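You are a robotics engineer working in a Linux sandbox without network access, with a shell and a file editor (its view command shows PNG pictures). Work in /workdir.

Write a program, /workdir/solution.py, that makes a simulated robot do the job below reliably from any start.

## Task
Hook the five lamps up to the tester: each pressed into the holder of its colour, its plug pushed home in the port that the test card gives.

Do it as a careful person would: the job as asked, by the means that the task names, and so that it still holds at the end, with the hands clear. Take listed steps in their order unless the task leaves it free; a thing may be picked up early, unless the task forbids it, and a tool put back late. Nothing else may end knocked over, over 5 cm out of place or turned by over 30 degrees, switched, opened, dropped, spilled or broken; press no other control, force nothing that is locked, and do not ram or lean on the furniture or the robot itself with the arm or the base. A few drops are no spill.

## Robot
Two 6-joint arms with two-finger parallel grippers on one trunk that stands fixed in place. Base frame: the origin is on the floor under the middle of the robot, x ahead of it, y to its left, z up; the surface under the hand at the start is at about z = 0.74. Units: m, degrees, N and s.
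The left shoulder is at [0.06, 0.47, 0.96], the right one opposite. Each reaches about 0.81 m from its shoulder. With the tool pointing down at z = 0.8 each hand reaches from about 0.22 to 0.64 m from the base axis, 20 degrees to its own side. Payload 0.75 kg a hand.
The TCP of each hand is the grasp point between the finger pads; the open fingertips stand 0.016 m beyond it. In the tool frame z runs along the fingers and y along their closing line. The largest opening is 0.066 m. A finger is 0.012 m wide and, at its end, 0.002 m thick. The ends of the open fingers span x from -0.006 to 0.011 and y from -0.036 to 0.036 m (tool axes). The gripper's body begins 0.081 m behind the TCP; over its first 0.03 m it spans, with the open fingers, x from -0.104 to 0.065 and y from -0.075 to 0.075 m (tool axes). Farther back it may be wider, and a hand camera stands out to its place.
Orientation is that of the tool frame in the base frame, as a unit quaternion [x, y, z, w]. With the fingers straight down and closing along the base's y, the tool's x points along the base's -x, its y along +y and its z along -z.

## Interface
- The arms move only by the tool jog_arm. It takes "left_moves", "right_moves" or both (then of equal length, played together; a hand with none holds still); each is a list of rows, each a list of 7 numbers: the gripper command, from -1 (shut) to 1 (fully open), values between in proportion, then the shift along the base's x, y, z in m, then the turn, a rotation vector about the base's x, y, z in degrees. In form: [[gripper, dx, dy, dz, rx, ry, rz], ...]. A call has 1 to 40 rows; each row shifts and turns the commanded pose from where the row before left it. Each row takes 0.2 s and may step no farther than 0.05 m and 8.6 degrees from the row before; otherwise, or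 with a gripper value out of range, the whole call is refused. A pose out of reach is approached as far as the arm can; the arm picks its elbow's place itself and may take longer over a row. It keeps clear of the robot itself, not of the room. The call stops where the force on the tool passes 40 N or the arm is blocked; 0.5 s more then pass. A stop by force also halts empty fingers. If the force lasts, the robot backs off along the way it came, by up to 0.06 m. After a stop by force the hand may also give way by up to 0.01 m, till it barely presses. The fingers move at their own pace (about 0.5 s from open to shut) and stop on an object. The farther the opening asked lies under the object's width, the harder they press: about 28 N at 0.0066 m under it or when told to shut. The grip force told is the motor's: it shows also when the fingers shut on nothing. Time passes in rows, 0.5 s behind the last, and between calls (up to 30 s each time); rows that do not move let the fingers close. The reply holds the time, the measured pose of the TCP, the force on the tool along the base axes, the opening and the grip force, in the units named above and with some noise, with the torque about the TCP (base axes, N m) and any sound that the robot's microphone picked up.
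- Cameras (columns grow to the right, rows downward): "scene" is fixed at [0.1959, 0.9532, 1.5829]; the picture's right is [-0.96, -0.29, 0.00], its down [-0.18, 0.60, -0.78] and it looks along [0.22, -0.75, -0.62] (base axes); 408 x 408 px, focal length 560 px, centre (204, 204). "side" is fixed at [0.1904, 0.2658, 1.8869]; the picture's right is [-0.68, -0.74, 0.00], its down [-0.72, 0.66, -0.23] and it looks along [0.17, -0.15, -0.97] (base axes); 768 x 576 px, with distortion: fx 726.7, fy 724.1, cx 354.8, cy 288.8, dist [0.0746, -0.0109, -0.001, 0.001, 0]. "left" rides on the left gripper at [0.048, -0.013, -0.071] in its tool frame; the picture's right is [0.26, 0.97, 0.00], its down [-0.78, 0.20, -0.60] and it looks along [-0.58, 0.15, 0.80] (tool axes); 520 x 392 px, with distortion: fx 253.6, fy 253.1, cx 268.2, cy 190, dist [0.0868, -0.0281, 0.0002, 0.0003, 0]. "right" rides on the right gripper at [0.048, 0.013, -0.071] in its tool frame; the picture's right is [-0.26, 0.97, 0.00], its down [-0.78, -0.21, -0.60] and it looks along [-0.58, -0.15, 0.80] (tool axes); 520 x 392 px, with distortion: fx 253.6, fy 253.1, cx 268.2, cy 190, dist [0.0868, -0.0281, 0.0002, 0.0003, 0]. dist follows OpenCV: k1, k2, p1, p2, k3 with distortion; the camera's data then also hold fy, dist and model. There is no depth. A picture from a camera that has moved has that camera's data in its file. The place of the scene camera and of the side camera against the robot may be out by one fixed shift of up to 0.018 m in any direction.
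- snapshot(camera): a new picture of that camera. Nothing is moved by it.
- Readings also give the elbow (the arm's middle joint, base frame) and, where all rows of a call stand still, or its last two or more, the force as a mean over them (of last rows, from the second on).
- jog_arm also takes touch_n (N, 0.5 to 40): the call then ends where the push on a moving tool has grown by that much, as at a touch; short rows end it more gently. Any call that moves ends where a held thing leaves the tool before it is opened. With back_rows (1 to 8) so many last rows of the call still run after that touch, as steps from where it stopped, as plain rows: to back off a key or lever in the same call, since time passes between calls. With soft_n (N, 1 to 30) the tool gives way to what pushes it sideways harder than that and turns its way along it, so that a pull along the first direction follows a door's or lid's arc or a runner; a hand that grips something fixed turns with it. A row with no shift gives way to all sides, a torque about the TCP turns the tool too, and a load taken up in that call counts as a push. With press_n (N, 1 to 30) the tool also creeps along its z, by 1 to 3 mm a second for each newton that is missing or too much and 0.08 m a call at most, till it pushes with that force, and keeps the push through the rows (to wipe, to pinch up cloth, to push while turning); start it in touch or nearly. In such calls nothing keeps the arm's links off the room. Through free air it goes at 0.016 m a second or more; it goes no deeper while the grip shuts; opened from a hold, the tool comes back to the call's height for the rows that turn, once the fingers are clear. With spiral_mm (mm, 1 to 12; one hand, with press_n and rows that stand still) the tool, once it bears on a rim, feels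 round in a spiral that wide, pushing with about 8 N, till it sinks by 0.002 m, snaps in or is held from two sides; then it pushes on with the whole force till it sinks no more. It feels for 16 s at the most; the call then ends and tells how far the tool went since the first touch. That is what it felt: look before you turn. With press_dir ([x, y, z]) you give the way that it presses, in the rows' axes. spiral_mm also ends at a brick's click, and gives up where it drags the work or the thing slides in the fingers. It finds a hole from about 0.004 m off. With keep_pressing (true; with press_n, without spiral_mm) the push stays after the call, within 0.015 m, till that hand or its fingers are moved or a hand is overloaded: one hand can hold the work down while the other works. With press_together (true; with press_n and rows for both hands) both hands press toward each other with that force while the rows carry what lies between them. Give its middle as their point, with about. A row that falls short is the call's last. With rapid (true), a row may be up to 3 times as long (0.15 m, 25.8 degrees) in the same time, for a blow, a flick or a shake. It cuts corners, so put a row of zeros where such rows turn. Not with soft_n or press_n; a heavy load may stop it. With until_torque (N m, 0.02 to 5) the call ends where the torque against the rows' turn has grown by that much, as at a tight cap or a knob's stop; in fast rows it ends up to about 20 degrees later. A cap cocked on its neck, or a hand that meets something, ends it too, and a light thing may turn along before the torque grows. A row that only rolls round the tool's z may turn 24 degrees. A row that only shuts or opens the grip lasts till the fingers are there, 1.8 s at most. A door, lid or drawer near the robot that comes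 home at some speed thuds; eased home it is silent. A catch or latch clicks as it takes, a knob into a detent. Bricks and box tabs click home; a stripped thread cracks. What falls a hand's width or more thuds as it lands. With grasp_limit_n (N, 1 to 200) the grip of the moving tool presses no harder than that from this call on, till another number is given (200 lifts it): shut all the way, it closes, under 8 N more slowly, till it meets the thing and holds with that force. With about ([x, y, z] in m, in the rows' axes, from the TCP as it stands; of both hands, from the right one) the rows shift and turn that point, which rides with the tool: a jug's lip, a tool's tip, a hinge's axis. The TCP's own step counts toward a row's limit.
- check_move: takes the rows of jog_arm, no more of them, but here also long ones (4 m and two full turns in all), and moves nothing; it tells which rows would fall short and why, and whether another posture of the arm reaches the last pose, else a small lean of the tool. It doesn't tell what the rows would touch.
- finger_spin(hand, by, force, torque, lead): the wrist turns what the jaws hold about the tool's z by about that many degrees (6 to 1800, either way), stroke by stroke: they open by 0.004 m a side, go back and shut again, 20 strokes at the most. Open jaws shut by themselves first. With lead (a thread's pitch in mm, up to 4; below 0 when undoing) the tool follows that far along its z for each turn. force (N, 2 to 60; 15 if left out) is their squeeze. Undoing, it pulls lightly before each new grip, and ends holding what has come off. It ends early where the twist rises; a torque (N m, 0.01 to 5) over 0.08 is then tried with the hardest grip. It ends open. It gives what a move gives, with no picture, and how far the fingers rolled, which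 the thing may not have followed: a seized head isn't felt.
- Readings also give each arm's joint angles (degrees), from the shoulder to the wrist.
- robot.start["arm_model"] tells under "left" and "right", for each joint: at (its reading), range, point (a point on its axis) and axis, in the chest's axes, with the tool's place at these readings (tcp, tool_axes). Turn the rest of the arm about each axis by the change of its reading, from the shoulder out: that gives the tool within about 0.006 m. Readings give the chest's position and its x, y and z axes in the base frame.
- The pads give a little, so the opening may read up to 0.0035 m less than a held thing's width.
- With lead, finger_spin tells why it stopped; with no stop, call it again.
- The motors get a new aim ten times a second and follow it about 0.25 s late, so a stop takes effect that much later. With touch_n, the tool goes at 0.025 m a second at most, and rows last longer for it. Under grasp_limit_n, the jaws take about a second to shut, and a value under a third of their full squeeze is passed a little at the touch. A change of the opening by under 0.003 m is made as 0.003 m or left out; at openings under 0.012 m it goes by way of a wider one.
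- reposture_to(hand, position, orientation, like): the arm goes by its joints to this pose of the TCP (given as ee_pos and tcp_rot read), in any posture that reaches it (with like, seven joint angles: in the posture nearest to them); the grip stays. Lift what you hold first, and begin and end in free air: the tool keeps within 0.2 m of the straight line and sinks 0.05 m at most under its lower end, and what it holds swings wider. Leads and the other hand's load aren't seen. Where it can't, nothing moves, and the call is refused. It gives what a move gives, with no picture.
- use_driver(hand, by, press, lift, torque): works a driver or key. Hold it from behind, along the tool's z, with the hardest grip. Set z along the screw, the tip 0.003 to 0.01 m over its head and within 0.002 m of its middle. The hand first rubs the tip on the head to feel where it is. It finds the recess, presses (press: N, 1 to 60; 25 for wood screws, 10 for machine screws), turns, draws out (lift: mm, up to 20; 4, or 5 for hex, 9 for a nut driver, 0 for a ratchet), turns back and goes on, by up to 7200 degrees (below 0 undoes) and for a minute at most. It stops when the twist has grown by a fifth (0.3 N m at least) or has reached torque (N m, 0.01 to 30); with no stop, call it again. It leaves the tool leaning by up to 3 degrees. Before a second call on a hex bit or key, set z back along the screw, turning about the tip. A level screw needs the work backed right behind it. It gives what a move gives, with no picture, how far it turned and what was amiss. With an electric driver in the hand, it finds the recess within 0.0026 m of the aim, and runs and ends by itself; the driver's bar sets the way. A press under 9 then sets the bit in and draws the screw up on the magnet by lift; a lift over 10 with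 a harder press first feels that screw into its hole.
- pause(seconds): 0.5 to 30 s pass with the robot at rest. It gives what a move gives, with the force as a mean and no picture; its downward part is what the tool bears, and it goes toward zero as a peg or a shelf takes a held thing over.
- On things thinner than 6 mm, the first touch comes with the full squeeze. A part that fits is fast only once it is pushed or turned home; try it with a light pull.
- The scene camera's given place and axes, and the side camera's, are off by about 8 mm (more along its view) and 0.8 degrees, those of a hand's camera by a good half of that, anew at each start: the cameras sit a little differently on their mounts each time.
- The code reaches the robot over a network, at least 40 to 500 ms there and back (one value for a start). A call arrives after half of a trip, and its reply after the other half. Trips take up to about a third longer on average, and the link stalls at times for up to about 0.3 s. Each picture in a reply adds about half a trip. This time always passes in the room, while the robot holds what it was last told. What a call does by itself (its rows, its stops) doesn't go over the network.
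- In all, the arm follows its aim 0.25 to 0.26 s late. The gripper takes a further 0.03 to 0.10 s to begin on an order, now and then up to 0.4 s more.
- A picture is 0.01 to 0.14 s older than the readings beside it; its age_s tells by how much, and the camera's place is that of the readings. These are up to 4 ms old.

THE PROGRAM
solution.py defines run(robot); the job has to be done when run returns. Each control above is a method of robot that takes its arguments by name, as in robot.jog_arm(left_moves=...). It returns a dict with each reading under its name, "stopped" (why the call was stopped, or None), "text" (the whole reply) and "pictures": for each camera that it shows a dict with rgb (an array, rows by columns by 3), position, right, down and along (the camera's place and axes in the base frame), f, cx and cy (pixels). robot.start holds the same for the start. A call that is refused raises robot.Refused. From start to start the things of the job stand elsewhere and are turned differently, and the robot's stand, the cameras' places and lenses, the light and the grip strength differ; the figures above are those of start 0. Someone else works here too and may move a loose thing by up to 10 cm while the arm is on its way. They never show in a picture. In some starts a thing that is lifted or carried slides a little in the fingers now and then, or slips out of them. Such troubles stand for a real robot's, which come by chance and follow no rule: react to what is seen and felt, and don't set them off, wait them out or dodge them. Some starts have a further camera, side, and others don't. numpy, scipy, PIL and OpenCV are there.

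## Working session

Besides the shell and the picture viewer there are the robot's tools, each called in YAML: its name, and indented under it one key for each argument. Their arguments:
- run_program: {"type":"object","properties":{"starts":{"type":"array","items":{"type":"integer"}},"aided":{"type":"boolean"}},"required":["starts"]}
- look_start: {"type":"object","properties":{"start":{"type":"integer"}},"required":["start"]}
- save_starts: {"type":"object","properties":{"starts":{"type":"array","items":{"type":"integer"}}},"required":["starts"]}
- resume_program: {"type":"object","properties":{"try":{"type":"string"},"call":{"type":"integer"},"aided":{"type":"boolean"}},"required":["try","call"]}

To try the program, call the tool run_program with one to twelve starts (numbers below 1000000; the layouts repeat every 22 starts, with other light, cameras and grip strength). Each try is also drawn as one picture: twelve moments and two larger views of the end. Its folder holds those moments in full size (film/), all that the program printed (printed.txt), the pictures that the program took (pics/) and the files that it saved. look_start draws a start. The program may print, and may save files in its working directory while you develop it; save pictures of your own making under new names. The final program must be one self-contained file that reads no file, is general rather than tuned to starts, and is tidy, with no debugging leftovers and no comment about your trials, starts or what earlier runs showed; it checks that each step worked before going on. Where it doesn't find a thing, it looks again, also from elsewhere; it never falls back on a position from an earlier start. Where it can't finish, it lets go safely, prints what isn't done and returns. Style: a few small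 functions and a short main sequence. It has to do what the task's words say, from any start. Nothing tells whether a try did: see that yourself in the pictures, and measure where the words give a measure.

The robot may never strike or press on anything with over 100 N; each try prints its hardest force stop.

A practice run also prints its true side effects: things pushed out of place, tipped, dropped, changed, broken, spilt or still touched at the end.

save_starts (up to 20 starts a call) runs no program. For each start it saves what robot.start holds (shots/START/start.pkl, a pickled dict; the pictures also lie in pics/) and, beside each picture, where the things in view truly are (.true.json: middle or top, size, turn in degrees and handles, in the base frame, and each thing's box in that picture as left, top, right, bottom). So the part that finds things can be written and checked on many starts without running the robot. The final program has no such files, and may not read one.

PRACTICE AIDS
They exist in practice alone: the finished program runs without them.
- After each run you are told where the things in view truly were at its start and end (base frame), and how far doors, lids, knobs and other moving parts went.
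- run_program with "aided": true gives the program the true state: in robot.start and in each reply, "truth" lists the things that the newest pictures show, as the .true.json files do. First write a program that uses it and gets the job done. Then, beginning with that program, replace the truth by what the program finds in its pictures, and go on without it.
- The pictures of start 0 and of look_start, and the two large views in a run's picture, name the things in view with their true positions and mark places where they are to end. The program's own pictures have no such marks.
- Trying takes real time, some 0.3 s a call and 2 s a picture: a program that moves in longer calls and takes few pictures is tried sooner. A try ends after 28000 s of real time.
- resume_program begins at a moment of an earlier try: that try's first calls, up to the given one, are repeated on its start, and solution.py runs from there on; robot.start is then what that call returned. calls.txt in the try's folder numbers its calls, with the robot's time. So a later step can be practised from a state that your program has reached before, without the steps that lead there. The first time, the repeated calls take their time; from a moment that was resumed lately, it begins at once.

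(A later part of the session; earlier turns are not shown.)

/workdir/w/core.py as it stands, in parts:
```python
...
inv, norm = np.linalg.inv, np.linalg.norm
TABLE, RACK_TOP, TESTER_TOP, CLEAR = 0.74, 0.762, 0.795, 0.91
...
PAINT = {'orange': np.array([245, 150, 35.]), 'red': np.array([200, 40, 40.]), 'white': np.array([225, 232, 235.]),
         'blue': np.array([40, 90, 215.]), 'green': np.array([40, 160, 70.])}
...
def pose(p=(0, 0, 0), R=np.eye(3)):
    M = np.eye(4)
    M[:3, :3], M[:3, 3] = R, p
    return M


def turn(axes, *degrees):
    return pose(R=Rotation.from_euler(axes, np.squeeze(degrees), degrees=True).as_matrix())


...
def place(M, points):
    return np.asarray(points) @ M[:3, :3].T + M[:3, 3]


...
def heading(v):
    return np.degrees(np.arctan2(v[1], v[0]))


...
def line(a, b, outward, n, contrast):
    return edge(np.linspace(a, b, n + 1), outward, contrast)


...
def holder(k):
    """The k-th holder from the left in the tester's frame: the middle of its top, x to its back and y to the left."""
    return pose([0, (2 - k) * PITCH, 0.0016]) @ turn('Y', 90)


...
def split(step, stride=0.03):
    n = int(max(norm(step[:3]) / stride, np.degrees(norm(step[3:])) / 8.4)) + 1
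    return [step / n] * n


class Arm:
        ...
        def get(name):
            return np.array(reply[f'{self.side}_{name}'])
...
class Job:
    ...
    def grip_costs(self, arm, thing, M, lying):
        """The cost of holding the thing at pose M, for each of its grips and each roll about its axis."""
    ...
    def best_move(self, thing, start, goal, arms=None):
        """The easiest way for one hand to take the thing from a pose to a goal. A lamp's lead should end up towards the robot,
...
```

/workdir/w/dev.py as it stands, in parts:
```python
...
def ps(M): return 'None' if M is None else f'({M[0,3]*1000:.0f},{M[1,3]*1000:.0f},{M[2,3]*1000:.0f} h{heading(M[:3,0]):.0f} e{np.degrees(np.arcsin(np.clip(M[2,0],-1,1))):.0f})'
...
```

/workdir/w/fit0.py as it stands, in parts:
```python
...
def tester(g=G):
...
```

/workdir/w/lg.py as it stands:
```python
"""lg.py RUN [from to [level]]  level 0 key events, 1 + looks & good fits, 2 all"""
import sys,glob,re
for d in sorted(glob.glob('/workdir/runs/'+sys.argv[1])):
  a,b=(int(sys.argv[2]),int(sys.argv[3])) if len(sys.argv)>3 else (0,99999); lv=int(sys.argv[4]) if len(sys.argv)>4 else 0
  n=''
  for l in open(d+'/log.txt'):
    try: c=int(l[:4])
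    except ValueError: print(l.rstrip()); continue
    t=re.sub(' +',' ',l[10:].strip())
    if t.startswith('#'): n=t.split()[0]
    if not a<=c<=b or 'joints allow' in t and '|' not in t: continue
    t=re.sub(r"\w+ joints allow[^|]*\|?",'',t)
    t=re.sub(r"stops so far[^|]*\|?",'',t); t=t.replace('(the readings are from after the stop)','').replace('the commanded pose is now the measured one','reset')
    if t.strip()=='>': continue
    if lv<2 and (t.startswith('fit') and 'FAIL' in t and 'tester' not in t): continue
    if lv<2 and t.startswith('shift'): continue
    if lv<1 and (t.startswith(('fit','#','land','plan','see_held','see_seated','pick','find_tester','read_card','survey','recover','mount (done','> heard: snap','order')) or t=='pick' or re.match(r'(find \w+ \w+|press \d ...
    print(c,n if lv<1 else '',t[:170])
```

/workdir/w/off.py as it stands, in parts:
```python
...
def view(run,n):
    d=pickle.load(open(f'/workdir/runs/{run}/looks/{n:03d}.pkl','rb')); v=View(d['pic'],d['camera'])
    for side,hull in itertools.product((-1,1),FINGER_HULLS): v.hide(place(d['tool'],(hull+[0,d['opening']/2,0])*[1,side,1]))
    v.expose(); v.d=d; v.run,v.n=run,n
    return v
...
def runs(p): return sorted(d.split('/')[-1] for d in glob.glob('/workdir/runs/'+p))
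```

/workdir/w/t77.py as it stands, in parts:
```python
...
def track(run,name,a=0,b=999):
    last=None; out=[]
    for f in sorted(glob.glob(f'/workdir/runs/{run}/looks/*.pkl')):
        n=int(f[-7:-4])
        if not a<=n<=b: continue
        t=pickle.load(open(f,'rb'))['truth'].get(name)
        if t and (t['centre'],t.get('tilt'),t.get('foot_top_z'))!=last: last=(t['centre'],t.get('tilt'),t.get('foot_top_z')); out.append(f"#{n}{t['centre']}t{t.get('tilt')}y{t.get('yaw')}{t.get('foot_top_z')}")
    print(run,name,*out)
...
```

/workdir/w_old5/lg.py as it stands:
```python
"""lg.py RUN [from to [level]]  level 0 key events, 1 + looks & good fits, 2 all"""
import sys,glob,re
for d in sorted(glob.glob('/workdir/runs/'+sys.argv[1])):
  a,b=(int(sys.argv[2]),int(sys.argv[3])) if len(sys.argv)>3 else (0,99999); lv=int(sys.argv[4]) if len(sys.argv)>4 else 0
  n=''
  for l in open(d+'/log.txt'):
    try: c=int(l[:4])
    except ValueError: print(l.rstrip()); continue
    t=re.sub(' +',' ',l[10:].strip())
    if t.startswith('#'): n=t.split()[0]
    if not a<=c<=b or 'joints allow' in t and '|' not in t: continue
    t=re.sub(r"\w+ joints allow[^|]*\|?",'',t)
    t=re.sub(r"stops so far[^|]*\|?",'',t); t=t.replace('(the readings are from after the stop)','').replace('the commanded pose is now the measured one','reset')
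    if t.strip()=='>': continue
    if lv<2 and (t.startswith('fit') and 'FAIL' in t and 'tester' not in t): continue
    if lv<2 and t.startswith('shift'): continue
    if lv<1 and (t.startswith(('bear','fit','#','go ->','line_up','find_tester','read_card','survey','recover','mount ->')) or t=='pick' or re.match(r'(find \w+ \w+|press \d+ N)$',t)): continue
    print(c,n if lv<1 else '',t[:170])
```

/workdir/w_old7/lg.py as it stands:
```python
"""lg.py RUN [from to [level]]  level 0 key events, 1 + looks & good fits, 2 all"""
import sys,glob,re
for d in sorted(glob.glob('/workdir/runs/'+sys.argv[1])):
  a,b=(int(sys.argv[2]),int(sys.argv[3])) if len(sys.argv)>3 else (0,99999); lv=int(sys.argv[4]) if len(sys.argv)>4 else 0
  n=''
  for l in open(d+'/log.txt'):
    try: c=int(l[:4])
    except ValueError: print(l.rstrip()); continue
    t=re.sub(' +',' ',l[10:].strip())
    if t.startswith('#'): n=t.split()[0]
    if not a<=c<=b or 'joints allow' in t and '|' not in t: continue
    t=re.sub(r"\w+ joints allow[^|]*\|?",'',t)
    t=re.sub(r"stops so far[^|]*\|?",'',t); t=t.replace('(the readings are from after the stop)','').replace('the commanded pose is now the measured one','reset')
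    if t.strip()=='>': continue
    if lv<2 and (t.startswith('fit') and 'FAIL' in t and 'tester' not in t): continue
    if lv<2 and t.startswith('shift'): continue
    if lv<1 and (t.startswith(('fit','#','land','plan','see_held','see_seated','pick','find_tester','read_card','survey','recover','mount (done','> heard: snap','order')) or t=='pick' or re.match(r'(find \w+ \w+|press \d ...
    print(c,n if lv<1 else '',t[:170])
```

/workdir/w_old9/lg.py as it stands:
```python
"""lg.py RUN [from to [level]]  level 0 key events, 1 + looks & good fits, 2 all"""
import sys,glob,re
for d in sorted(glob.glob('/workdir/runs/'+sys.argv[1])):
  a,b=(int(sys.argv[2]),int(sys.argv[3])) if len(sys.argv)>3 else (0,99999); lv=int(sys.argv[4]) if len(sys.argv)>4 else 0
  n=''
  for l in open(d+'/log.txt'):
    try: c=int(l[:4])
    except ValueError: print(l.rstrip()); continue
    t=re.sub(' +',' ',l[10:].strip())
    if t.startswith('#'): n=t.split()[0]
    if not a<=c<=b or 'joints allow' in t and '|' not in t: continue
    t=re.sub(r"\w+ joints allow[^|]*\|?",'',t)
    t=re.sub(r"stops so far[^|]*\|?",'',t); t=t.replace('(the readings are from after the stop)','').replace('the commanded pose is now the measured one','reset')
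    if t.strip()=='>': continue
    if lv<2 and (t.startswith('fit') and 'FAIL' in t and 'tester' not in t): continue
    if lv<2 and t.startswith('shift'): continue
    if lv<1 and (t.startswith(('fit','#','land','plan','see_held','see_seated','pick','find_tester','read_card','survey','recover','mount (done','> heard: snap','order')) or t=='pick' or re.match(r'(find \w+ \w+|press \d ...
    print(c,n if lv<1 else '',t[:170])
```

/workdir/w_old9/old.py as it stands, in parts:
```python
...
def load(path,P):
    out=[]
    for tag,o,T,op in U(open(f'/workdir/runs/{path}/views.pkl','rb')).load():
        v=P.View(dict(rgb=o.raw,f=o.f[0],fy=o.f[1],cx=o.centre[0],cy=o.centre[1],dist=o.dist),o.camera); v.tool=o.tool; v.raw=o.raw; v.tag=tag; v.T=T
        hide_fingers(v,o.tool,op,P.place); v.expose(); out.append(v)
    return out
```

```bash
cd /workdir/w; python3 - <<'EOF'
import pickle,numpy as np
d=pickle.load(open('/workdir/shots/0/start.pkl','rb')); m=d['arm_model']['right']
for k in ('at','range','point','axis','tcp'): print(k,np.round(m[k],3).tolist())
EOF
python3 lg.py 039_start142 296 335 1 | grep -v "brace\|fit " | cut -c1-130; cat t69.py layouts.py
```

```text
at [54.14, 26.69, 0.0, 69.63, 0.06, 84.96, 53.78]
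range [[-175.0, 175.0], [-104.0, 70.0], [0.0, 0.0], [2.0, 178.0], [-175.0, 175.0], [-105.0, 126.0], [-175.0, 175.0]]
point [[0.06, -0.47, -0.048], [0.06, -0.47, 0.0], [0.06, -0.47, 0.0], [0.17, -0.318, 0.241], [0.287, -0.157, 0.219], [0.345, -0.076, 0.208], [0.343, -0.078, 0.104]]
axis [[0.0, 0.0, 1.0], [-0.81, 0.586, 0.0], [0.0, 0.0, 0.0], [-0.81, 0.586, 0.0], [0.582, 0.806, -0.11], [-0.81, 0.586, 0.001], [-0.014, -0.018, -1.0]]
tcp [0.342, -0.08, 0.009]
296  mount =========== white plug
296  find white plug
298  #64 look right [ 265. -377. 946.] [ 28. -28. 139. -4. 59. 30.]
298  find -> (314,-349,737 h-123 e-0) true [0.324, -0.355, 0.746] tilt 90
298  plan -> right cost 1.54 angle 25 rolls -10,-10 goal (-56,-96,-29 h0 e0)
300  #65 look right [ 360. -313. 834.] [ 30. 28. 100. -4. 79. 152.]
300  approach -> right cost 1.52 angle 25 rolls -10,-10 goal (-56,-96,-29 h0 e0)
301  land -> off [1.5 -3.2 -0.6 0.1 0.0 -0.4]
302  #66 look right [ 331. -328. 793.] [ 29. 27. 112. -2. 65. 152.]
305  > stopped in row 8 (right hand): the force on the tool passed its limit at 54 N ; reset
305  !! SETBACK the right arm was stopped
305  PRINT the right arm was stopped; trying again
305  recover
306  find white plug
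308  #67 look right [ 246. -353. 937.] [ 36. -26. 140. -4. 60. 38.]
308  find -> (306,-355,739 h-120 e-2) true [0.324, -0.356, 0.746] tilt 90
308  plan -> right cost 2.31 angle 35 rolls -10,-10 goal (-56,-96,-29 h0 e0)
310  #68 look right [ 353. -301. 833.] [ 34. 33. 95. -7. 87. 152.]
310  plan -> right cost 2.31 angle 35 rolls -10,-10 goal (-56,-96,-29 h0 e0)
310  approach -> right cost 2.31 angle 35 rolls -10,-10 goal (-56,-96,-29 h0 e0)
311  land -> off [-0.4 -0.4 -0.8 -0.0 0.0 0.5]
312  #69 look right [ 332. -325. 789.] [ 32. 33. 105. -6. 75. 154.]
316  land -> off [0.6 0.4 0.8 -0.3 0.4 0.4]
317  pick -> opening 0.0109 off [1.0 0.0 -0.6 0.0 0.0 0.0]
320  #70 look right [ 409. -233. 902.] [ 48. 14. 109. -37. 54. 84.]
320  see_held -> [-1.4 0.1 -8.0 0.1 14.6 -0.4]
322  #71 look right [ 368. -230. 814.] [ 60. 25. 122. -68. 50. 127.]
322  see_held -> [-3.6 -0.4 -11.2 0.1 30.0 1.2]
324  land -> off [-0.5 0.2 0.0 0.8 -0.0 -0.5]
325  #72 look right [ 372. -250. 774.] [ 63. 40. 124. -86. 63. 152.]
325  see_held -> [1.9 0.3 -12.9 -0.5 26.3 -0.9]
326  land -> off [0.1 -0.5 0.1 0.2 -0.1 0.2]
327  #73 look right [ 370. -260. 773.] [ 62. 39. 127. -90. 62. 156.]
327  see_held -> [-4.0 0.2 -10.4 -0.7 4.1 -0.9]
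328  land -> off [1.6 0.4 0.8 0.1 0.2 0.8]
329  #74 look right [ 384. -265. 782.] [ 52. 28. 125. -72. 43. 128.]
329  see_held -> [-3.4 0.4 -9.6 -0.8 -0.6 -1.8]
333  land -> off [-5.5 -0.1 -3.6 -0.6 0.8 0.2]
334  #75 look right [ 404. -257. 791.] [ 44. 24. 119. -48. 34. 95.]
334  see_held -> [-3.6 0.1 -4.9 -1.1 -11.5 -2.8]
334  !! SETBACK the tester does not show from near by
from off import *
for run in runs(sys.argv[1]):
    L=open(f'/workdir/runs/{run}/log.txt').read().split('\n'); out=run[9:]+': '; pend=None; n=0
    for l in L:
        t=l[10:].strip()
        if t.startswith('#'): n=int(t.split()[0][1:])
        if t.startswith('mount ='): col,kind=t.split()[-2:]
        if t.startswith(('laid','left (')): pend=(t[:4],[float(x) for x in re.findall(r'-?\d+',t)],col)
        if t.startswith('find ->') and pend and kind=='plug' and col==pend[2]:
            tr=None
            for m in range(n,n-33 if 'NOT' in t else n-1,-1):
                d=pickle.load(open(f'/workdir/runs/{run}/looks/{m:03d}.pkl','rb'))['truth']
                if col+' lamp plug' in d: tr=d[col+' lamp plug']
                if col+' plate lamp' in d: H=np.array(d[col+' plate lamp']['centre'])
            f=[float(x) for x in re.findall(r'-?\d+',t.split(' true')[0])]
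            p=pend[1]; s=f"{col[0]}{'*' if pend[0]=='laid' else '-'}({p[0]/10:.0f},{p[1]/10:.0f} h{p[3]:.0f})>"
            if tr:
                c=np.array(tr['centre']); s+=f"({c[0]*100:.0f},{c[1]*100:.0f},{c[2]*1000-746:.0f} h{f[3] if f else 999:.0f} t{tr['tilt']-90})"
                try: s+=f"r{norm((c-H)[:2])*100:.0f}"
                except NameError: pass
            out+=s+'; '; pend=None
            try: del H
            except NameError: pass
    print(out.replace('h999','NF'))
import json,glob,numpy as np
def layout(s):
    T={}
    for f in glob.glob(f'/workdir/shots/{s}/pics/*.true.json')+glob.glob(f'/workdir/shots/{s+22}/pics/*.true.json'):
        d=json.load(open(f))
        d=d if isinstance(d,list) else d.get('things',d)
        for t in d: T.setdefault(t['name'],t)
    return T
if __name__=='__main__':
  for s in range(22):
    T=layout(s); t=T.get('lamp tester')
    g=lambda n: '(%2.0f,%3.0f)'%tuple(np.array(T[n]['centre'][:2])*100) if n in T else '(  ,   )'
    print('%2d'%s,g('lamp tester'),'%4.0f'%((t['yaw']+180)%180-90) if t else '    ','L',*[g(c+' plate lamp') for c in ('white','green','orange','red','blue')],'P',*[g(c+' lamp plug') for c in ('white','green','orange','red','blue')])
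```

```bash
cd /workdir/w; python3 lg.py 039_start146 299 370 1 | grep "fit tester\|plan\|find ->" | grep -v "tester.*FAIL" | cut -c1-130 | head -40; echo; python3 lg.py 039_start139 272 451 0 | grep -v "brace\|hold_down" | cut -c1-170; python3 t69.py '039*'
```

```text
299  find -> (535,463,754 h-76 e1) true [0.527, 0.474, 0.75] tilt 90
299  plan -> left cost 3.32 angle 150 rolls -90,-20 goal (0,0,2 h0 e-90)
301  plan -> left cost 3.33 angle 150 rolls -90,-20 goal (0,0,2 h0 e-90)
306  find -> (536,464,753 h-76 e-0) true [0.527, 0.473, 0.75] tilt 90
306  plan -> left cost 3.93 angle 135 rolls -90,-30 goal (0,0,2 h0 e-90)
308  plan -> left cost 3.97 angle 140 rolls -90,-20 goal (0,0,2 h0 e-90)
313  find -> (544,449,753 h-66 e-1) true [0.535, 0.458, 0.75] tilt 90
313  plan -> left cost 4.79 angle 130 rolls -90,-30 goal (0,0,2 h0 e-90)
315  fit tester 0.92 (518,114,630 h-6 e8) d[26.0 5.4 -4.8 3.0 -4.4 11.1]
315  plan -> left cost 11.39 angle 135 rolls -90,20 goal (0,0,2 h0 e-90)
330  find -> (557,435,752 h-73 e1) true [0.547, 0.448, 0.75] tilt 90
330  plan -> left cost 12.12 angle 135 rolls -90,20 goal (0,0,2 h0 e-90)
338  find -> (565,437,757 h-74 e-1) true [0.547, 0.448, 0.75] tilt 90
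338  plan -> left cost 11.70 angle 130 rolls -90,20 goal (0,0,2 h0 e-90)
340  fit tester 0.92 (491,105,646 h-12 e2) d[21.2 -1.1 -3.9 -0.7 -3.5 -2.9]
340  plan -> left cost 9.17 angle 145 rolls -90,10 goal (0,0,2 h0 e-90)
349  find -> (568,426,750 h-94 e7) true [0.561, 0.44, 0.75] tilt 90
349  plan -> left cost 9.58 angle 150 rolls -80,10 goal (0,0,2 h0 e-90)
351  plan -> left cost 9.22 angle 145 rolls -90,10 goal (0,0,2 h0 e-90)
362  plan -> right cost 13.60 angle 120 rolls -40,-70 goal (0,-48,2 h0 e-90)
365  find -> (631,-205,760 h151 e-89) true [0.632, -0.197, 0.774] tilt 0
365  plan -> right cost 14.60 angle 120 rolls -40,-70 goal (0,-48,2 h0 e-90)
367  find -> (630,-205,760 h170 e-88) true [0.632, -0.197, 0.774] tilt 0
367  plan -> right cost 15.23 angle 110 rolls -30,-60 goal (0,-48,2 h0 e-90)
369  find -> (630,-205,760 h155 e-88) true [0.632, -0.197, 0.774] tilt 0
369  plan -> right cost 16.10 angle 120 rolls -40,-70 goal (0,-48,2 h0 e-90)

272 #54 mount =========== green plug
274 #55 find -> (404,228,742 h89 e1) true [0.4, 0.23, 0.746] tilt 90
276 #56 approach -> left cost 1.28 angle 25 rolls 0,-10 goal (-56,-48,-29 h0 e0)
294 #60 poke MISS (-2.7 -0.9 -0.8) (0.6 -3.1 -3.0) q47,75 slip 0,1
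305 #63 poke in (-1.7 -0.1 0.0) (3.6 0.1 -0.1) q47,76 slip 0,1
317 #64 > stopped in row 9 (left hand): the force on the tool passed its limit at 40 N ; reset
319 #64 push FAIL 19.2N 3.6 4.3 4.4 4.8 5.0 5.1 5.3 (5.3 0.6 -0.8) F [22 24 27 33 27 27]
325 #66 approach -> right cost 1.15 angle 30 rolls 0,0 goal (-56,-48,-29 h0 e0)
347 #68 > stopped in row 8 (right hand): the force on the tool passed its limit at 40 N ; reset
349 #68 push FAIL 20.7N 6.2 6.2 6.3 6.4 6.7 6.8 8.1 9.2 9.9 (9.9 3.3 1.6) F [18 16 17 13 16 19 21 27]
354 #69 approach -> right cost 1.90 angle 20 rolls 10,10 goal (-56,-48,-29 h0 e0)
381 #71 push FAIL 22.1N 9.3 9.5 9.6 9.7 9.8 9.9 10.0 10.1 10.1 10.4 10.4 11.3 (11.3 2.0 1.1) F [ 7 13 14 19 25 17 31 29 36 30 28]
386 #72 approach -> left cost 1.88 angle 35 rolls 0,-10 goal (-56,-48,-29 h0 e0)
416 #74 push FAIL 22.3N 6.6 6.9 7.0 7.1 7.1 7.4 7.5 7.1 7.3 7.3 7.4 7.5 (7.5 4.1 -1.9) F [18 22 16 16 18 27 24 36 32 22 34]
424 #76 approach -> right cost 2.56 angle 30 rolls 0,0 goal (-56,-48,-29 h0 e0)
449 #78 push SNAP 20.7N 6.0 6.4 6.3 6.6 6.7 6.9 7.0 7.2 7.3 11.4 (11.4 3.8 3.3) F [14 20 15 22 18 25 22 23 26]
451 #78 mount =========== blue lamp
136: g-(31,1 h128)>(30,-1,0 h141 t0)r32; r*(34,-39 h-115)>(34,-38,3 h-99 t-11)r30; w-(27,8 h134)>(26,5,0 h153 t0)r31; o*(28,2 h157)>(28,-3,0 h149 t0)r20; b*(28,4 h133)>(29,2,0 h110 t0)r30; 
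137: o-(32,-2 h-93)>(30,-2,0 h-86 t0)r17; r*(28,-11 h-140)>(30,-13,8 h180 t-35)r20; w*(37,29 h100)>(36,27,0 h118 t0)r29; g*(36,19 h99)>(34,20,0 h92 t0)r33; b*(33,-25 h-116)>(33,-26,0 h-162 t0)r21; 
139: r*(28,-2 h-161)>(29,-1,1 h-167 t-7)r23; o-(34,-1 h-84)>(34,2,0 h-89 t0)r19; w*(35,32 h116)>(36,30,1 h123 t-3)r30; g*(38,22 h112)>(40,23,0 h89 t0)r31; b*(30,-19 h-143)>(30,-18,0 h134 t0)r26; 
140: r-(30,-13 h89)>(29,-15,0 h131 t0)r20; g*(27,-17 h171)>(29,-12,0 h-152 t0)r19; o*(30,11 h147)>(37,10,0 h130 t0)r16; b*(40,-33 h-109)>(42,-35,4 h-152 t-15)r20; w*(38,-35 h-109)>(39,-32,5 h-127 t-24)r22; 
141: g*(28,-3 h151)>(32,-3,0 h169 t0)r23; o-(38,2 h-102)>(38,3,0 h-115 t0)r18; r*(29,5 h167)>(31,0,0 h-175 t0)r23; w*(28,4 h153)>(33,8,0 h177 t0)r24; b*(39,-32 h-121)>(40,-33,0 h-151 t0)r26; 
142: r-(34,-24 h93)>(38,-25,0 h132 t0)r18; g*(28,-20 h160)>(29,-22,0 h180 t0)r20; w*(34,-38 h-124)>(32,-36,0 h-123 t0)r26; o*(33,-34 h-124)>(36,-28,5 h-129 t-23)r27; b-(31,-34 h88)>(34,-37,0 h-172 t0)r22; 
144: r-(48,-17 h77)>(45,-17,0 h91 t0)r12; b-(40,-26 h77)>(39,-27,0 h88 t0)r20; w*(46,-40 h-116)>(48,-37,0 h-112 t0)r22; 
145: o-(34,-4 h-88)>(34,-3,0 h-81 t0)r17; g*(39,20 h95)>(38,18,0 h62 t0)r30; r*(29,-25 h-122)>(26,-23,0 h-135 t0)r32; w*(42,23 h94)>(43,24,2 h127 t0)r26; b-(27,-26 h107)>(26,-27,0 h125 t0)r22; 
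146: o-(40,5 h-90)>(39,8,0 h-83 t0)r14; g*(43,27 h97)>(42,27,0 h68 t0)r31; r*(38,40 h113)>(38,36,0 h88 t0)r28; 
151: o-(32,-4 h-99)>(32,-3,0 h-106 t0)r22; r-(32,-12 h90)>(31,-12,0 h137 t0)r24; g*(29,-12 h177)>(29,-11,0 h-171 t0)r19; w*(25,1 h169)>(29,4,0 h171 t0)r23; b-(26,-23 h89)>(26,-23,0 h157 t0)r28; 
152: r-(34,-17 h77)>(34,-19,0 h126 t0)r18; g*(41,-41 h-118)>(40,-31,0 h-98 t0)r12; o*(27,11 h145)>(29,6,0 h118 t0)r23; b*(40,-43 h-111)>(42,-44,0 h-111 t0)r26; w*(37,-43 h-111)>(42,-36,3 h-150 t-12)r23; 
153: 
```

```bash
cd /workdir/runs; for r in 027_start10 030_start3 030_start5 036_start8; do echo "## $r"; grep -v "fit \|land\|joints allow" $r/log.txt | grep -B3 -A0 "left the tool" | cut -c1-140; done; grep -h "heard" 039*/log.txt | sed 's/.*heard: //' | cut -c1-12 | sort | uniq -c
```

```text
## 027_start10
 440  1048  approach -> right cost 1.52 angle 20 rolls 0,-10 goal (-56,-48,-29 h0 e0)
 443  1054   #105 look right [ 316. -188.  791.] [ 50.  18. 127. -15.  18.  26.]
 448  1065  pick -> opening 0.0122 off [7.1 0.0 2.8 0.0 -0.0 0.0]
 449  1066     > stopped in row 4 (right hand): the held thing left the tool; the commanded pose is now the measured one
--
 731  1651  push FAIL 19.5N (-2.3 1.9 0.5) (4.6 3.1 0.2) 6 6 8 10 13 (19.1 10.0 4.6) q47,73 slip 1,-5
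 735  1657  #156 look right [ 472. -105.  782.] [ 49.  47.  75. -27.  52.  92.]
 735  1657  see_held -> [0.5 0.6 -3.5 0.7 -5.8 1.4]
 744  1673     > stopped in row 3 (right hand): the held thing left the tool; the commanded pose is now the measured one
--
1346  2975  see_held -> [4.4 -0.1 -1.7 -0.2 -1.6 -0.1]
1348  2980  #275 look right [ 431. -222.  804.] [ 40.  30. 100. -19.  48.  94.]
1348  2980  see_held -> [5.3 -0.3 -2.1 -0.3 -2.1 0.2]
1354  2992     > stopped in row 2 (right hand): the held thing left the tool; the commanded pose is now the measured one
--
1581  3473  push FAIL 4.5N (-2.5 -0.2 0.2) (3.8 1.2 0.4)   q65,49 slip 2,22
1585  3478  #322 look right [ 526. -119.  775.] [ 51.  68.  44. -48.  80. 109.]
1585  3478  see_held -> [2.0 0.6 -6.8 1.0 19.7 1.4]
1591  3488     > stopped in row 2 (right hand): the held thing left the tool; the commanded pose is now the measured one
## 030_start3
  82   193  PRINT the right arm was stopped; trying again
  82   193  recover 
  83   194   set_down 
  84   196       > stopped in row 5 (right hand): the held thing left the tool; the commanded pose is now the measured one
## 030_start5
 281   718  hold_down right y -48
 283   723   #71 look right [ 342. -114.  969.] [56. 17. 86. -9. 73. 58.]
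 286   731   brace [ -0.  -0. -16.] F [ 2.8  2.2 26.3] at [ 32. -83.   9.] [41. 40. 80.  9. 48. 48.]
 292   740     > stopped in row 2 (left hand): the held thing left the tool; the commanded pose is now the measured one
## 036_start8
 192   444   brace -19.0 F [ 0.5 -0.5 23. ] at [-43.  76.   4.] [ 46.  48.  84.  94.  24. -34.]
 193   445   brace -24.99275533466153 F [ 3.6 -5.9 28. ] at [-43.  76.   4.] [ 46.  48.  84.  94.  24. -34.]
 198   454     > heard: snap
 199   456     > stopped in row 6 (right hand): the held thing left the tool; the commanded pose is now the measured one
      2 pop
    102 snap
      1 thud | stopp
```

```bash
cd /workdir/w; python3 - <<'EOF'
from off import *
v=view('039_start136',74)
print(v.d['truth']['red lamp lead'])
print(v.d['truth']['lamp tester'])
EOF
ls ../runs/039_start136 ../runs/039_start136/film | head -50
```

```text
{'name': 'red lamp lead', 'centre': [0.377, -0.114, 0.763], 'corners': [[0.323, -0.073, 0.752], [0.347, -0.152, 0.743], [0.47, -0.109, 0.803], [0.47, -0.109, 0.803]], 'top_z': 0.804}
{'name': 'lamp tester', 'centre': [0.491, -0.154, 0.768], 'size': [0.26, 0.11, 0.055], 'yaw': -82.0, 'tilt': 0, 'foot_top_z': [0.74, 0.795]}
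../runs/039_start136:
calls.txt
film
film.png
fits.pkl
log.txt
looks
pics
pokes.pkl
printed.txt
solution.py
state_104.pkl
state_134.pkl
state_166.pkl
state_20.pkl
state_215.pkl
state_251.pkl
state_289.pkl
state_326.pkl
state_355.pkl
state_70.pkl

../runs/039_start136/film:
00_0s.png
01_48s.png
02_82s.png
03_119s.png
04_159s.png
05_226s.png
06_283s.png
07_389s.png
08_489s.png
09_682s.png
10_797s.png
11_914s.png
```

```bash
cd /workdir/w; cat > t80.py <<'EOF'
from off import *
S=1100; ims=[]
for col in PAINT:
    im=np.full((int(.3*S),int(.38*S),3),255,np.uint8); px=lambda p:(int((.19-p[1])*S),int((.06-p[0])*S))
    cv2.rectangle(im,px([.055,.13]),px([-.055,-.13]),(0,0,0)); tops=[]
    for x in (-.1,-.15,-.2): cv2.line(im,px([x,.19]),px([x,-.19]),(200,200,200))
    for run in runs('03[79]*'):
        P=[]
        for f in sorted(glob.glob(f'/workdir/runs/{run}/looks/*.pkl'))[-3:]:
            t=pickle.load(open(f,'rb'))['truth']
            if 'lamp tester' in t and col+' lamp lead' in t and abs(t.get(col+' lamp plug',{'centre':[0,0,0]})['centre'][2]-.766)<.003:
                T=t['lamp tester']; T=pose([*T['centre'][:2],TESTER_TOP])@turn('Z',(T['yaw']+180)%180-90); L=t[col+' lamp lead']
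                P=place(inv(T),[t[col+' lamp plug']['centre']]+L['corners']); top=L['top_z']
        if len(P):
            cv2.polylines(im,[cv2.convexHull(np.array([px(p) for p in P]))],True,(255,0,0)); tops.append(top)
    cv2.putText(im,col,(5,20),0,.6,(0,0,0)); ims.append(im); print(col,np.percentile(tops,[0,50,90,100]))
ims.append(0*im); cv2.imwrite('m2.png',np.vstack([np.hstack(ims[:3]),np.hstack(ims[3:])]))
EOF
python3 t80.py
```

```text
orange [0.804 0.805 0.805 0.805]
red [0.804 0.805 0.805 0.823]
white [0.804 0.805 0.813 0.823]
blue [0.805 0.805 0.81  0.845]
green [0.804 0.805 0.81  0.822]
```

View /workdir/w/m2.png

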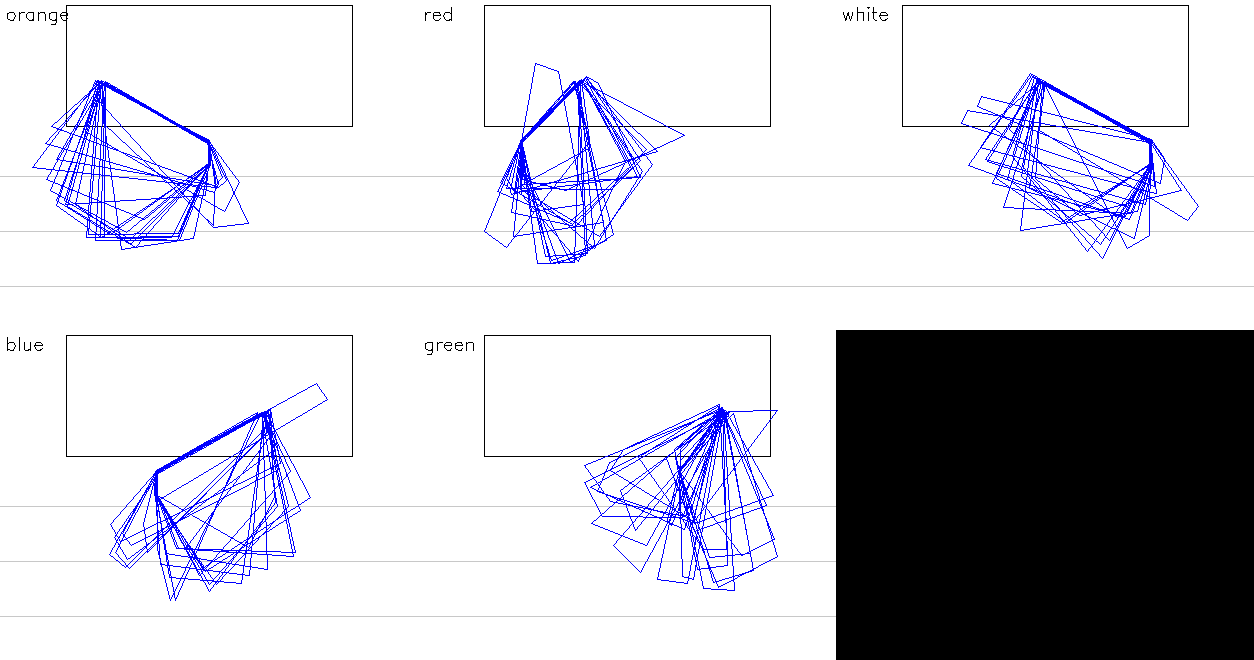

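```bash
cd /workdir/w; cat > t81.py <<'EOF'
from off import *
w=lambda a:(a+180)%360-180
num=lambda t:[float(x) for x in re.findall(r'-?\d+',t[t.index('('):t.index(')')])]
for run in runs(sys.argv[1]):
    pend=None; T=None
    for l in open(f'/workdir/runs/{run}/log.txt'):
        t=l[10:].strip()
        if t.startswith('mount ='): col,kind=t.split()[-2:]; pend=None
        if t.startswith('fit tester') and 'FAIL' not in t: T=num(t)
        if t.startswith('#'): best=0
        if t.startswith('fit') and 'plug' in t and 'FAIL' not in t and float(t.split()[3])>best: best=float(t.split()[3]); last=num(t)
        if t.startswith('pick ->') : before=last if kind=='plug' else None
        if t.startswith('set_down ->') and kind=='plug': pend=num(t); b=before
        if t.startswith('approach ->') and pend:
            M=pose([T[0],T[1],0])@turn('Z',T[3]); H=place(M,holder(list(PAINT).index(col))[:3,3]*1000)
            d=np.array(pend[:2])-H[:2]; rad=heading(d); rel=place(inv(M),last[:3]); d0=np.array(b[:2])-H[:2]
            print(run[9:],col[:3],f'T{T[0]:.0f},{T[1]:.0f} was r{norm(d0):.0f} az{heading(d0):.0f} h{b[3]:.0f} | put r{norm(d):.0f} az{rad:.0f} h{pend[3]:.0f} dev{w(pend[3]-rad):.0f} | moved {norm(np.subtract(last,pend)[:2]):.0f} h{last[3]:.0f} turn{w(last[3]-pend[3]):.0f} rel {rel[0]:.0f},{rel[1]:.0f}',t.split()[2],t.split()[4]); pend=None
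EOF
python3 t81.py '03[79]*'; python3 layouts.py | cut -c1-72
```

```text
110 blu T528,49 was r257 az-134 h-176 | put r214 az-160 h-51 dev109 | moved 19 h-56 turn-5 rel -213,-134 left 0.83
111 whi T493,-83 was r292 az149 h-144 | put r186 az-155 h-48 dev107 | moved 7 h-42 turn6 rel -166,-71 right 0.43
111 blu T496,-82 was r210 az-114 h-154 | put r175 az-149 h-51 dev98 | moved 9 h-55 turn-4 rel -159,-140 right 0.55
113 red T510,-25 was r225 az-150 h-166 | put r190 az-167 h-19 dev148 | moved 27 h-23 turn-4 rel -162,-84 left 0.73
113 blu T515,-15 was r255 az-158 h144 | put r195 az-176 h-68 dev108 | moved 32 h-71 turn-3 rel -179,-154 left 0.95
115 red T428,-22 was r208 az-136 h-173 | put r162 az-158 h-58 dev100 | moved 63 h-106 turn-48 rel -197,-60 left 3.89
116 whi T512,-43 was r269 az165 h-120 | put r234 az136 h35 dev-101 | moved 17 h49 turn14 rel -204,145 right 1.05
118 gre T471,-96 was r195 az160 h-144 | put r164 az167 h-51 dev142 | moved 12 h-78 turn-27 rel -166,-72 right 0.52
118 ora T475,-101 was r211 az146 h144 | put r161 az167 h45 dev-122 | moved 23 h102 turn57 rel -170,151 right 0.62
118 whi T475,-95 was r266 az134 h-154 | put r270 az123 h45 dev-78 | moved 10 h51 turn6 rel -155,233 right 1.09
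121 ora T468,-92 was r210 az-155 h-109 | put r138 az-154 h7 dev161 | moved 4 h5 turn-2 rel -132,52 right 0.48
121 whi T465,-93 was r245 az147 h-123 | put r183 az141 h8 dev-133 | moved 8 h7 turn-1 rel -134,136 right 1.06
121 blu T474,-90 was r213 az-105 h-155 | put r148 az-144 h-44 dev100 | moved 8 h-53 turn-9 rel -132,-127 right 0.45
125 gre T507,7 was r316 az124 h148 | put r215 az132 h-5 dev-137 | moved 4 h-7 turn-2 rel -160,51 left 0.86
125 red T503,10 was r320 az-128 h-148 | put r211 az-136 h-52 dev84 | moved 24 h-46 turn6 rel -144,-137 left 1.02
126 whi T417,21 was r311 az115 h129 | put r135 az-153 h-41 dev112 | moved 5 h-37 turn4 rel -121,-60 right 0.64
127 red T488,55 was r273 az-131 h-178 | put r208 az-134 h-41 dev93 | moved 14 h-48 turn-7 rel -181,-75 left 0.70
127 blu T488,54 was r258 az-119 h-155 | put r209 az-146 h-41 dev105 | moved 5 h-42 turn-1 rel -195,-133 left 0.94
127 gre T484,53 was r322 az117 h133 | put r357 az119 h59 dev-60 | moved 18 h84 turn25 rel -138,231 left 1.11
128 red T519,-37 was r326 az-122 h-129 | put r225 az-133 h-52 dev81 | moved 4 h-49 turn3 rel -143,-129 right 1.51
128 whi T519,-39 was r228 az171 h-138 | put r212 az-141 h-53 dev88 | moved 8 h-86 turn-33 rel -152,-151 right 1.40
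139 whi T509,9 was r338 az118 h121 | put r171 az-156 h-0 dev156 | moved 0 h-11 turn-11 rel -152,-80 right 0.52
140 ora T474,-101 was r158 az137 h127 | put r142 az167 h45 dev-122 | moved 19 h83 turn38 rel -147,143 right 0.69
140 blu T467,-94 was r220 az-105 h-148 | put r174 az-146 h-51 dev95 | moved 4 h-29 turn22 rel -138,-147 right 0.62
141 red T532,-75 was r243 az176 h-180 | put r291 az120 h32 dev-88 | moved 12 h83 turn51 rel -229,238 left 0.81
141 whi T538,-54 was r250 az149 h172 | put r219 az135 h32 dev-103 | moved 42 h81 turn49 rel -219,141 right 1.27
141 blu T531,-51 was r274 az-118 h-150 | put r162 az-162 h-13 dev149 | moved 2 h-1 turn12 rel -138,-129 right 1.42
142 red T482,-184 was r183 az-139 h127 | put r192 az-159 h-62 dev97 | moved 24 h-89 turn-27 rel -183,-66 right 1.23
142 whi T499,-187 was r248 az-137 h-109 | put r177 az-151 h-58 dev93 | moved 50 h15 turn73 rel -105,-82 right 2.74
142 ora T491,-183 was r266 az-131 h-124 | put r270 az-138 h-67 dev71 | moved 16 h-93 turn-26 rel -154,-140 right 0.58
142 blu T490,-185 was r205 az-138 h-173 | put r179 az-168 h-67 dev101 | moved 15 h-74 turn-7 rel -172,-135 right 0.91
145 red T446,-28 was r329 az-129 h-135 | put r232 az-140 h-59 dev81 | moved 13 h-76 turn-17 rel -147,-149 left 1.96
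145 whi T448,-13 was r261 az95 h128 | put r137 az141 h37 dev-104 | moved 18 h40 turn3 rel -115,86 right 0.98
152 gre T490,-131 was r133 az-136 h-96 | put r175 az-172 h-45 dev127 | moved 15 h-58 turn-13 rel -190,-108 right 0.48
152 whi T489,-132 was r250 az-109 h-146 | put r196 az-129 h-45 dev84 | moved 12 h-38 turn7 rel -143,-150 right 0.56
 0 (53,  5)    0 L (58, 38) (58, 32) (58, 27) (60,-19) (60,-25) P (30, 2
 1 (50, -7)    4 L (59, 23) (57, 18) (55, 13) (55,-30) (55,-35) P (30, 2
 2 (  ,   )      L (53, 15) (54, 10) (55,  4) (55,-33) (56,-38) P (27,  
 3 (52, -0)  -17 L (52, 37) (52, 31) (53, 26) (54,-24) (54,-30) P (25, 2
 4 (49,-15)    8 L (49, 25) (50, 19) (51, 14) (46,-35) (45,-41) P (23, 1
 5 (43, -2)   -6 L (48, 28) (48, 23) (48, 17) (47,-21) (48,-27) P (20, 2
 6 (51, -6)  -12 L (48, 25) (50, 20) (50, 15) (51,-26) (50,-31) P (23, 1
 7 (50,  4)    0 L (45, 36) (46, 30) (47, 25) (47,-18) (48,-23) P (19, 2
 8 (  ,   )      L (53, 20) (52, 15) (52,  9) (50,-31) (50,-36) P (24, 1
 9 (53, -6)  -15 L (62, 30) (61, 24) (59, 19) (54,-28) (54,-33) P (33, 2
10 (49,-17)   -6 L (55, 13) (54,  7) (54,  2) (62,-36) (63,-41) P (26,  
11 (47,-10)    8 L (51, 23) (51, 18) (51, 12) (48,-28) (49,-33) P (23, 1
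12 (  ,   )      L (61, 17) (59, 12) (58,  6) (65,-37) (63,-42) P (31, 1
13 (45, -2)  -12 L (51, 27) (51, 22) (51, 16) (54,-24) (55,-29) P (23, 1
14 (  ,   )      L (53, 41) (54, 35) (54, 30) (61,-15) (63,-20) P (26, 3
15 (50,  1)   -5 L (52, 40) (53, 35) (54, 30) (56,-25) (55,-31) P (26, 2
16 (42,  2)    2 L (51, 33) (51, 27) (51, 22) (48,-17) (48,-22) P (23, 2
17 (49,  5)    9 L (46, 41) (47, 35) (48, 30) (48,-17) (47,-22) P (20, 2
18 (  ,   )      L (50, 35) (52, 30) (53, 24) (58,-31) (57,-36) P (26, 1
19 (50, -4)  -12 L (53, 26) (52, 21) (51, 16) (54,-27) (54,-33) P (24, 2
20 (  ,   )      L (46, 22) (48, 17) (49, 12) (52,-39) (51,-45) P (22,  
21 (  ,   )      L (51, 33) (50, 27) (49, 22) (52,-23) (52,-28) P (22, 3
```

```bash
cd /workdir/w; grep -n "91, 91" p1_see.py | cut -c1-120; python3 lint.py; cat t68.py; cat > t82.py <<'EOF'
from off import *
job=pickle.load(open('/workdir/runs/039_start145/state_301.pkl','rb'))
p=job.plugs['white']; t=time.time()
for i in range(10): m=job.best_move(p,p.pose,p.home)
print((time.time()-t)/10, m.cost, m.arm.side, ps(p.pose))
for a in job.arms: print(a.side, job.grip_costs(a,p,job.tester@p.home,True)[:5].min(1))
EOF
python3 t82.py
```

```text
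321:    spots = spots[view.at(cv2.blur(case, (91, 91)), spots)[:, 0] > 0.15]
finger_model unused {'eye'}
read_digits unused {'middle'}
unknown attrs set()
never used set()
1362 lines, longest 190
from off import *
for run in runs(sys.argv[1]):
    out=run[9:]+': '; j0=None
    for l in open(f'/workdir/runs/{run}/log.txt'):
        if 'mount ==' in l and l.strip().endswith('lamp'):
            c=int(l[:4]); col=l.split()[-2]
            job=pickle.load(open(f'/workdir/runs/{run}/state_{c}.pkl','rb'))
            if j0 is None:
                j0=job; front=max(min([p.pose[0,3] for p in j0.plugs.values() if p.pose is not None]+[j0.tester[0,3]-.18]),.245); out+=f'T{ps(job.tester)} front {front:.3f} n{sum(p.pose is not None for p in j0.plugs.values())} '
            job.front=front
            lamp=job.lamps[col]; plug=job.plugs[col]
            if lamp.pose is None: continue
            m=job.plan(lamp)
            if m.goal is not lamp.home: m=job.best_move(lamp,job.tester@m.goal,lamp.home)
            H=[]; m.arm.travel=lambda p,*a:H.append(p); t0=time.time()
            job.lay_out(lamp,m.arm); dt=time.time()-t0
            b=job.best_move(plug,plug.pose,plug.home)
            out+=f"{col[0]}{m.arm.side[0].upper()}{'*%.1f'%m.arm.strain(np.array(H))[1] if H else ' '}({plug.pose[0,3]*100:.0f},{plug.pose[1,3]*100:.0f} h{heading(plug.pose[:3,0]):.0f}) u{job.unfit(plug,plug.pose):.1f} {b.arm.side[0].upper()}{b.cost:.1f}; "
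    print(out)
0.14972610473632814 1.466688462968861 left (419,232,746 h94 e0)
left [0.932 0.819 0.766 0.749 0.765]
right [0.168 0.175 0.183 0.194 0.211]
```

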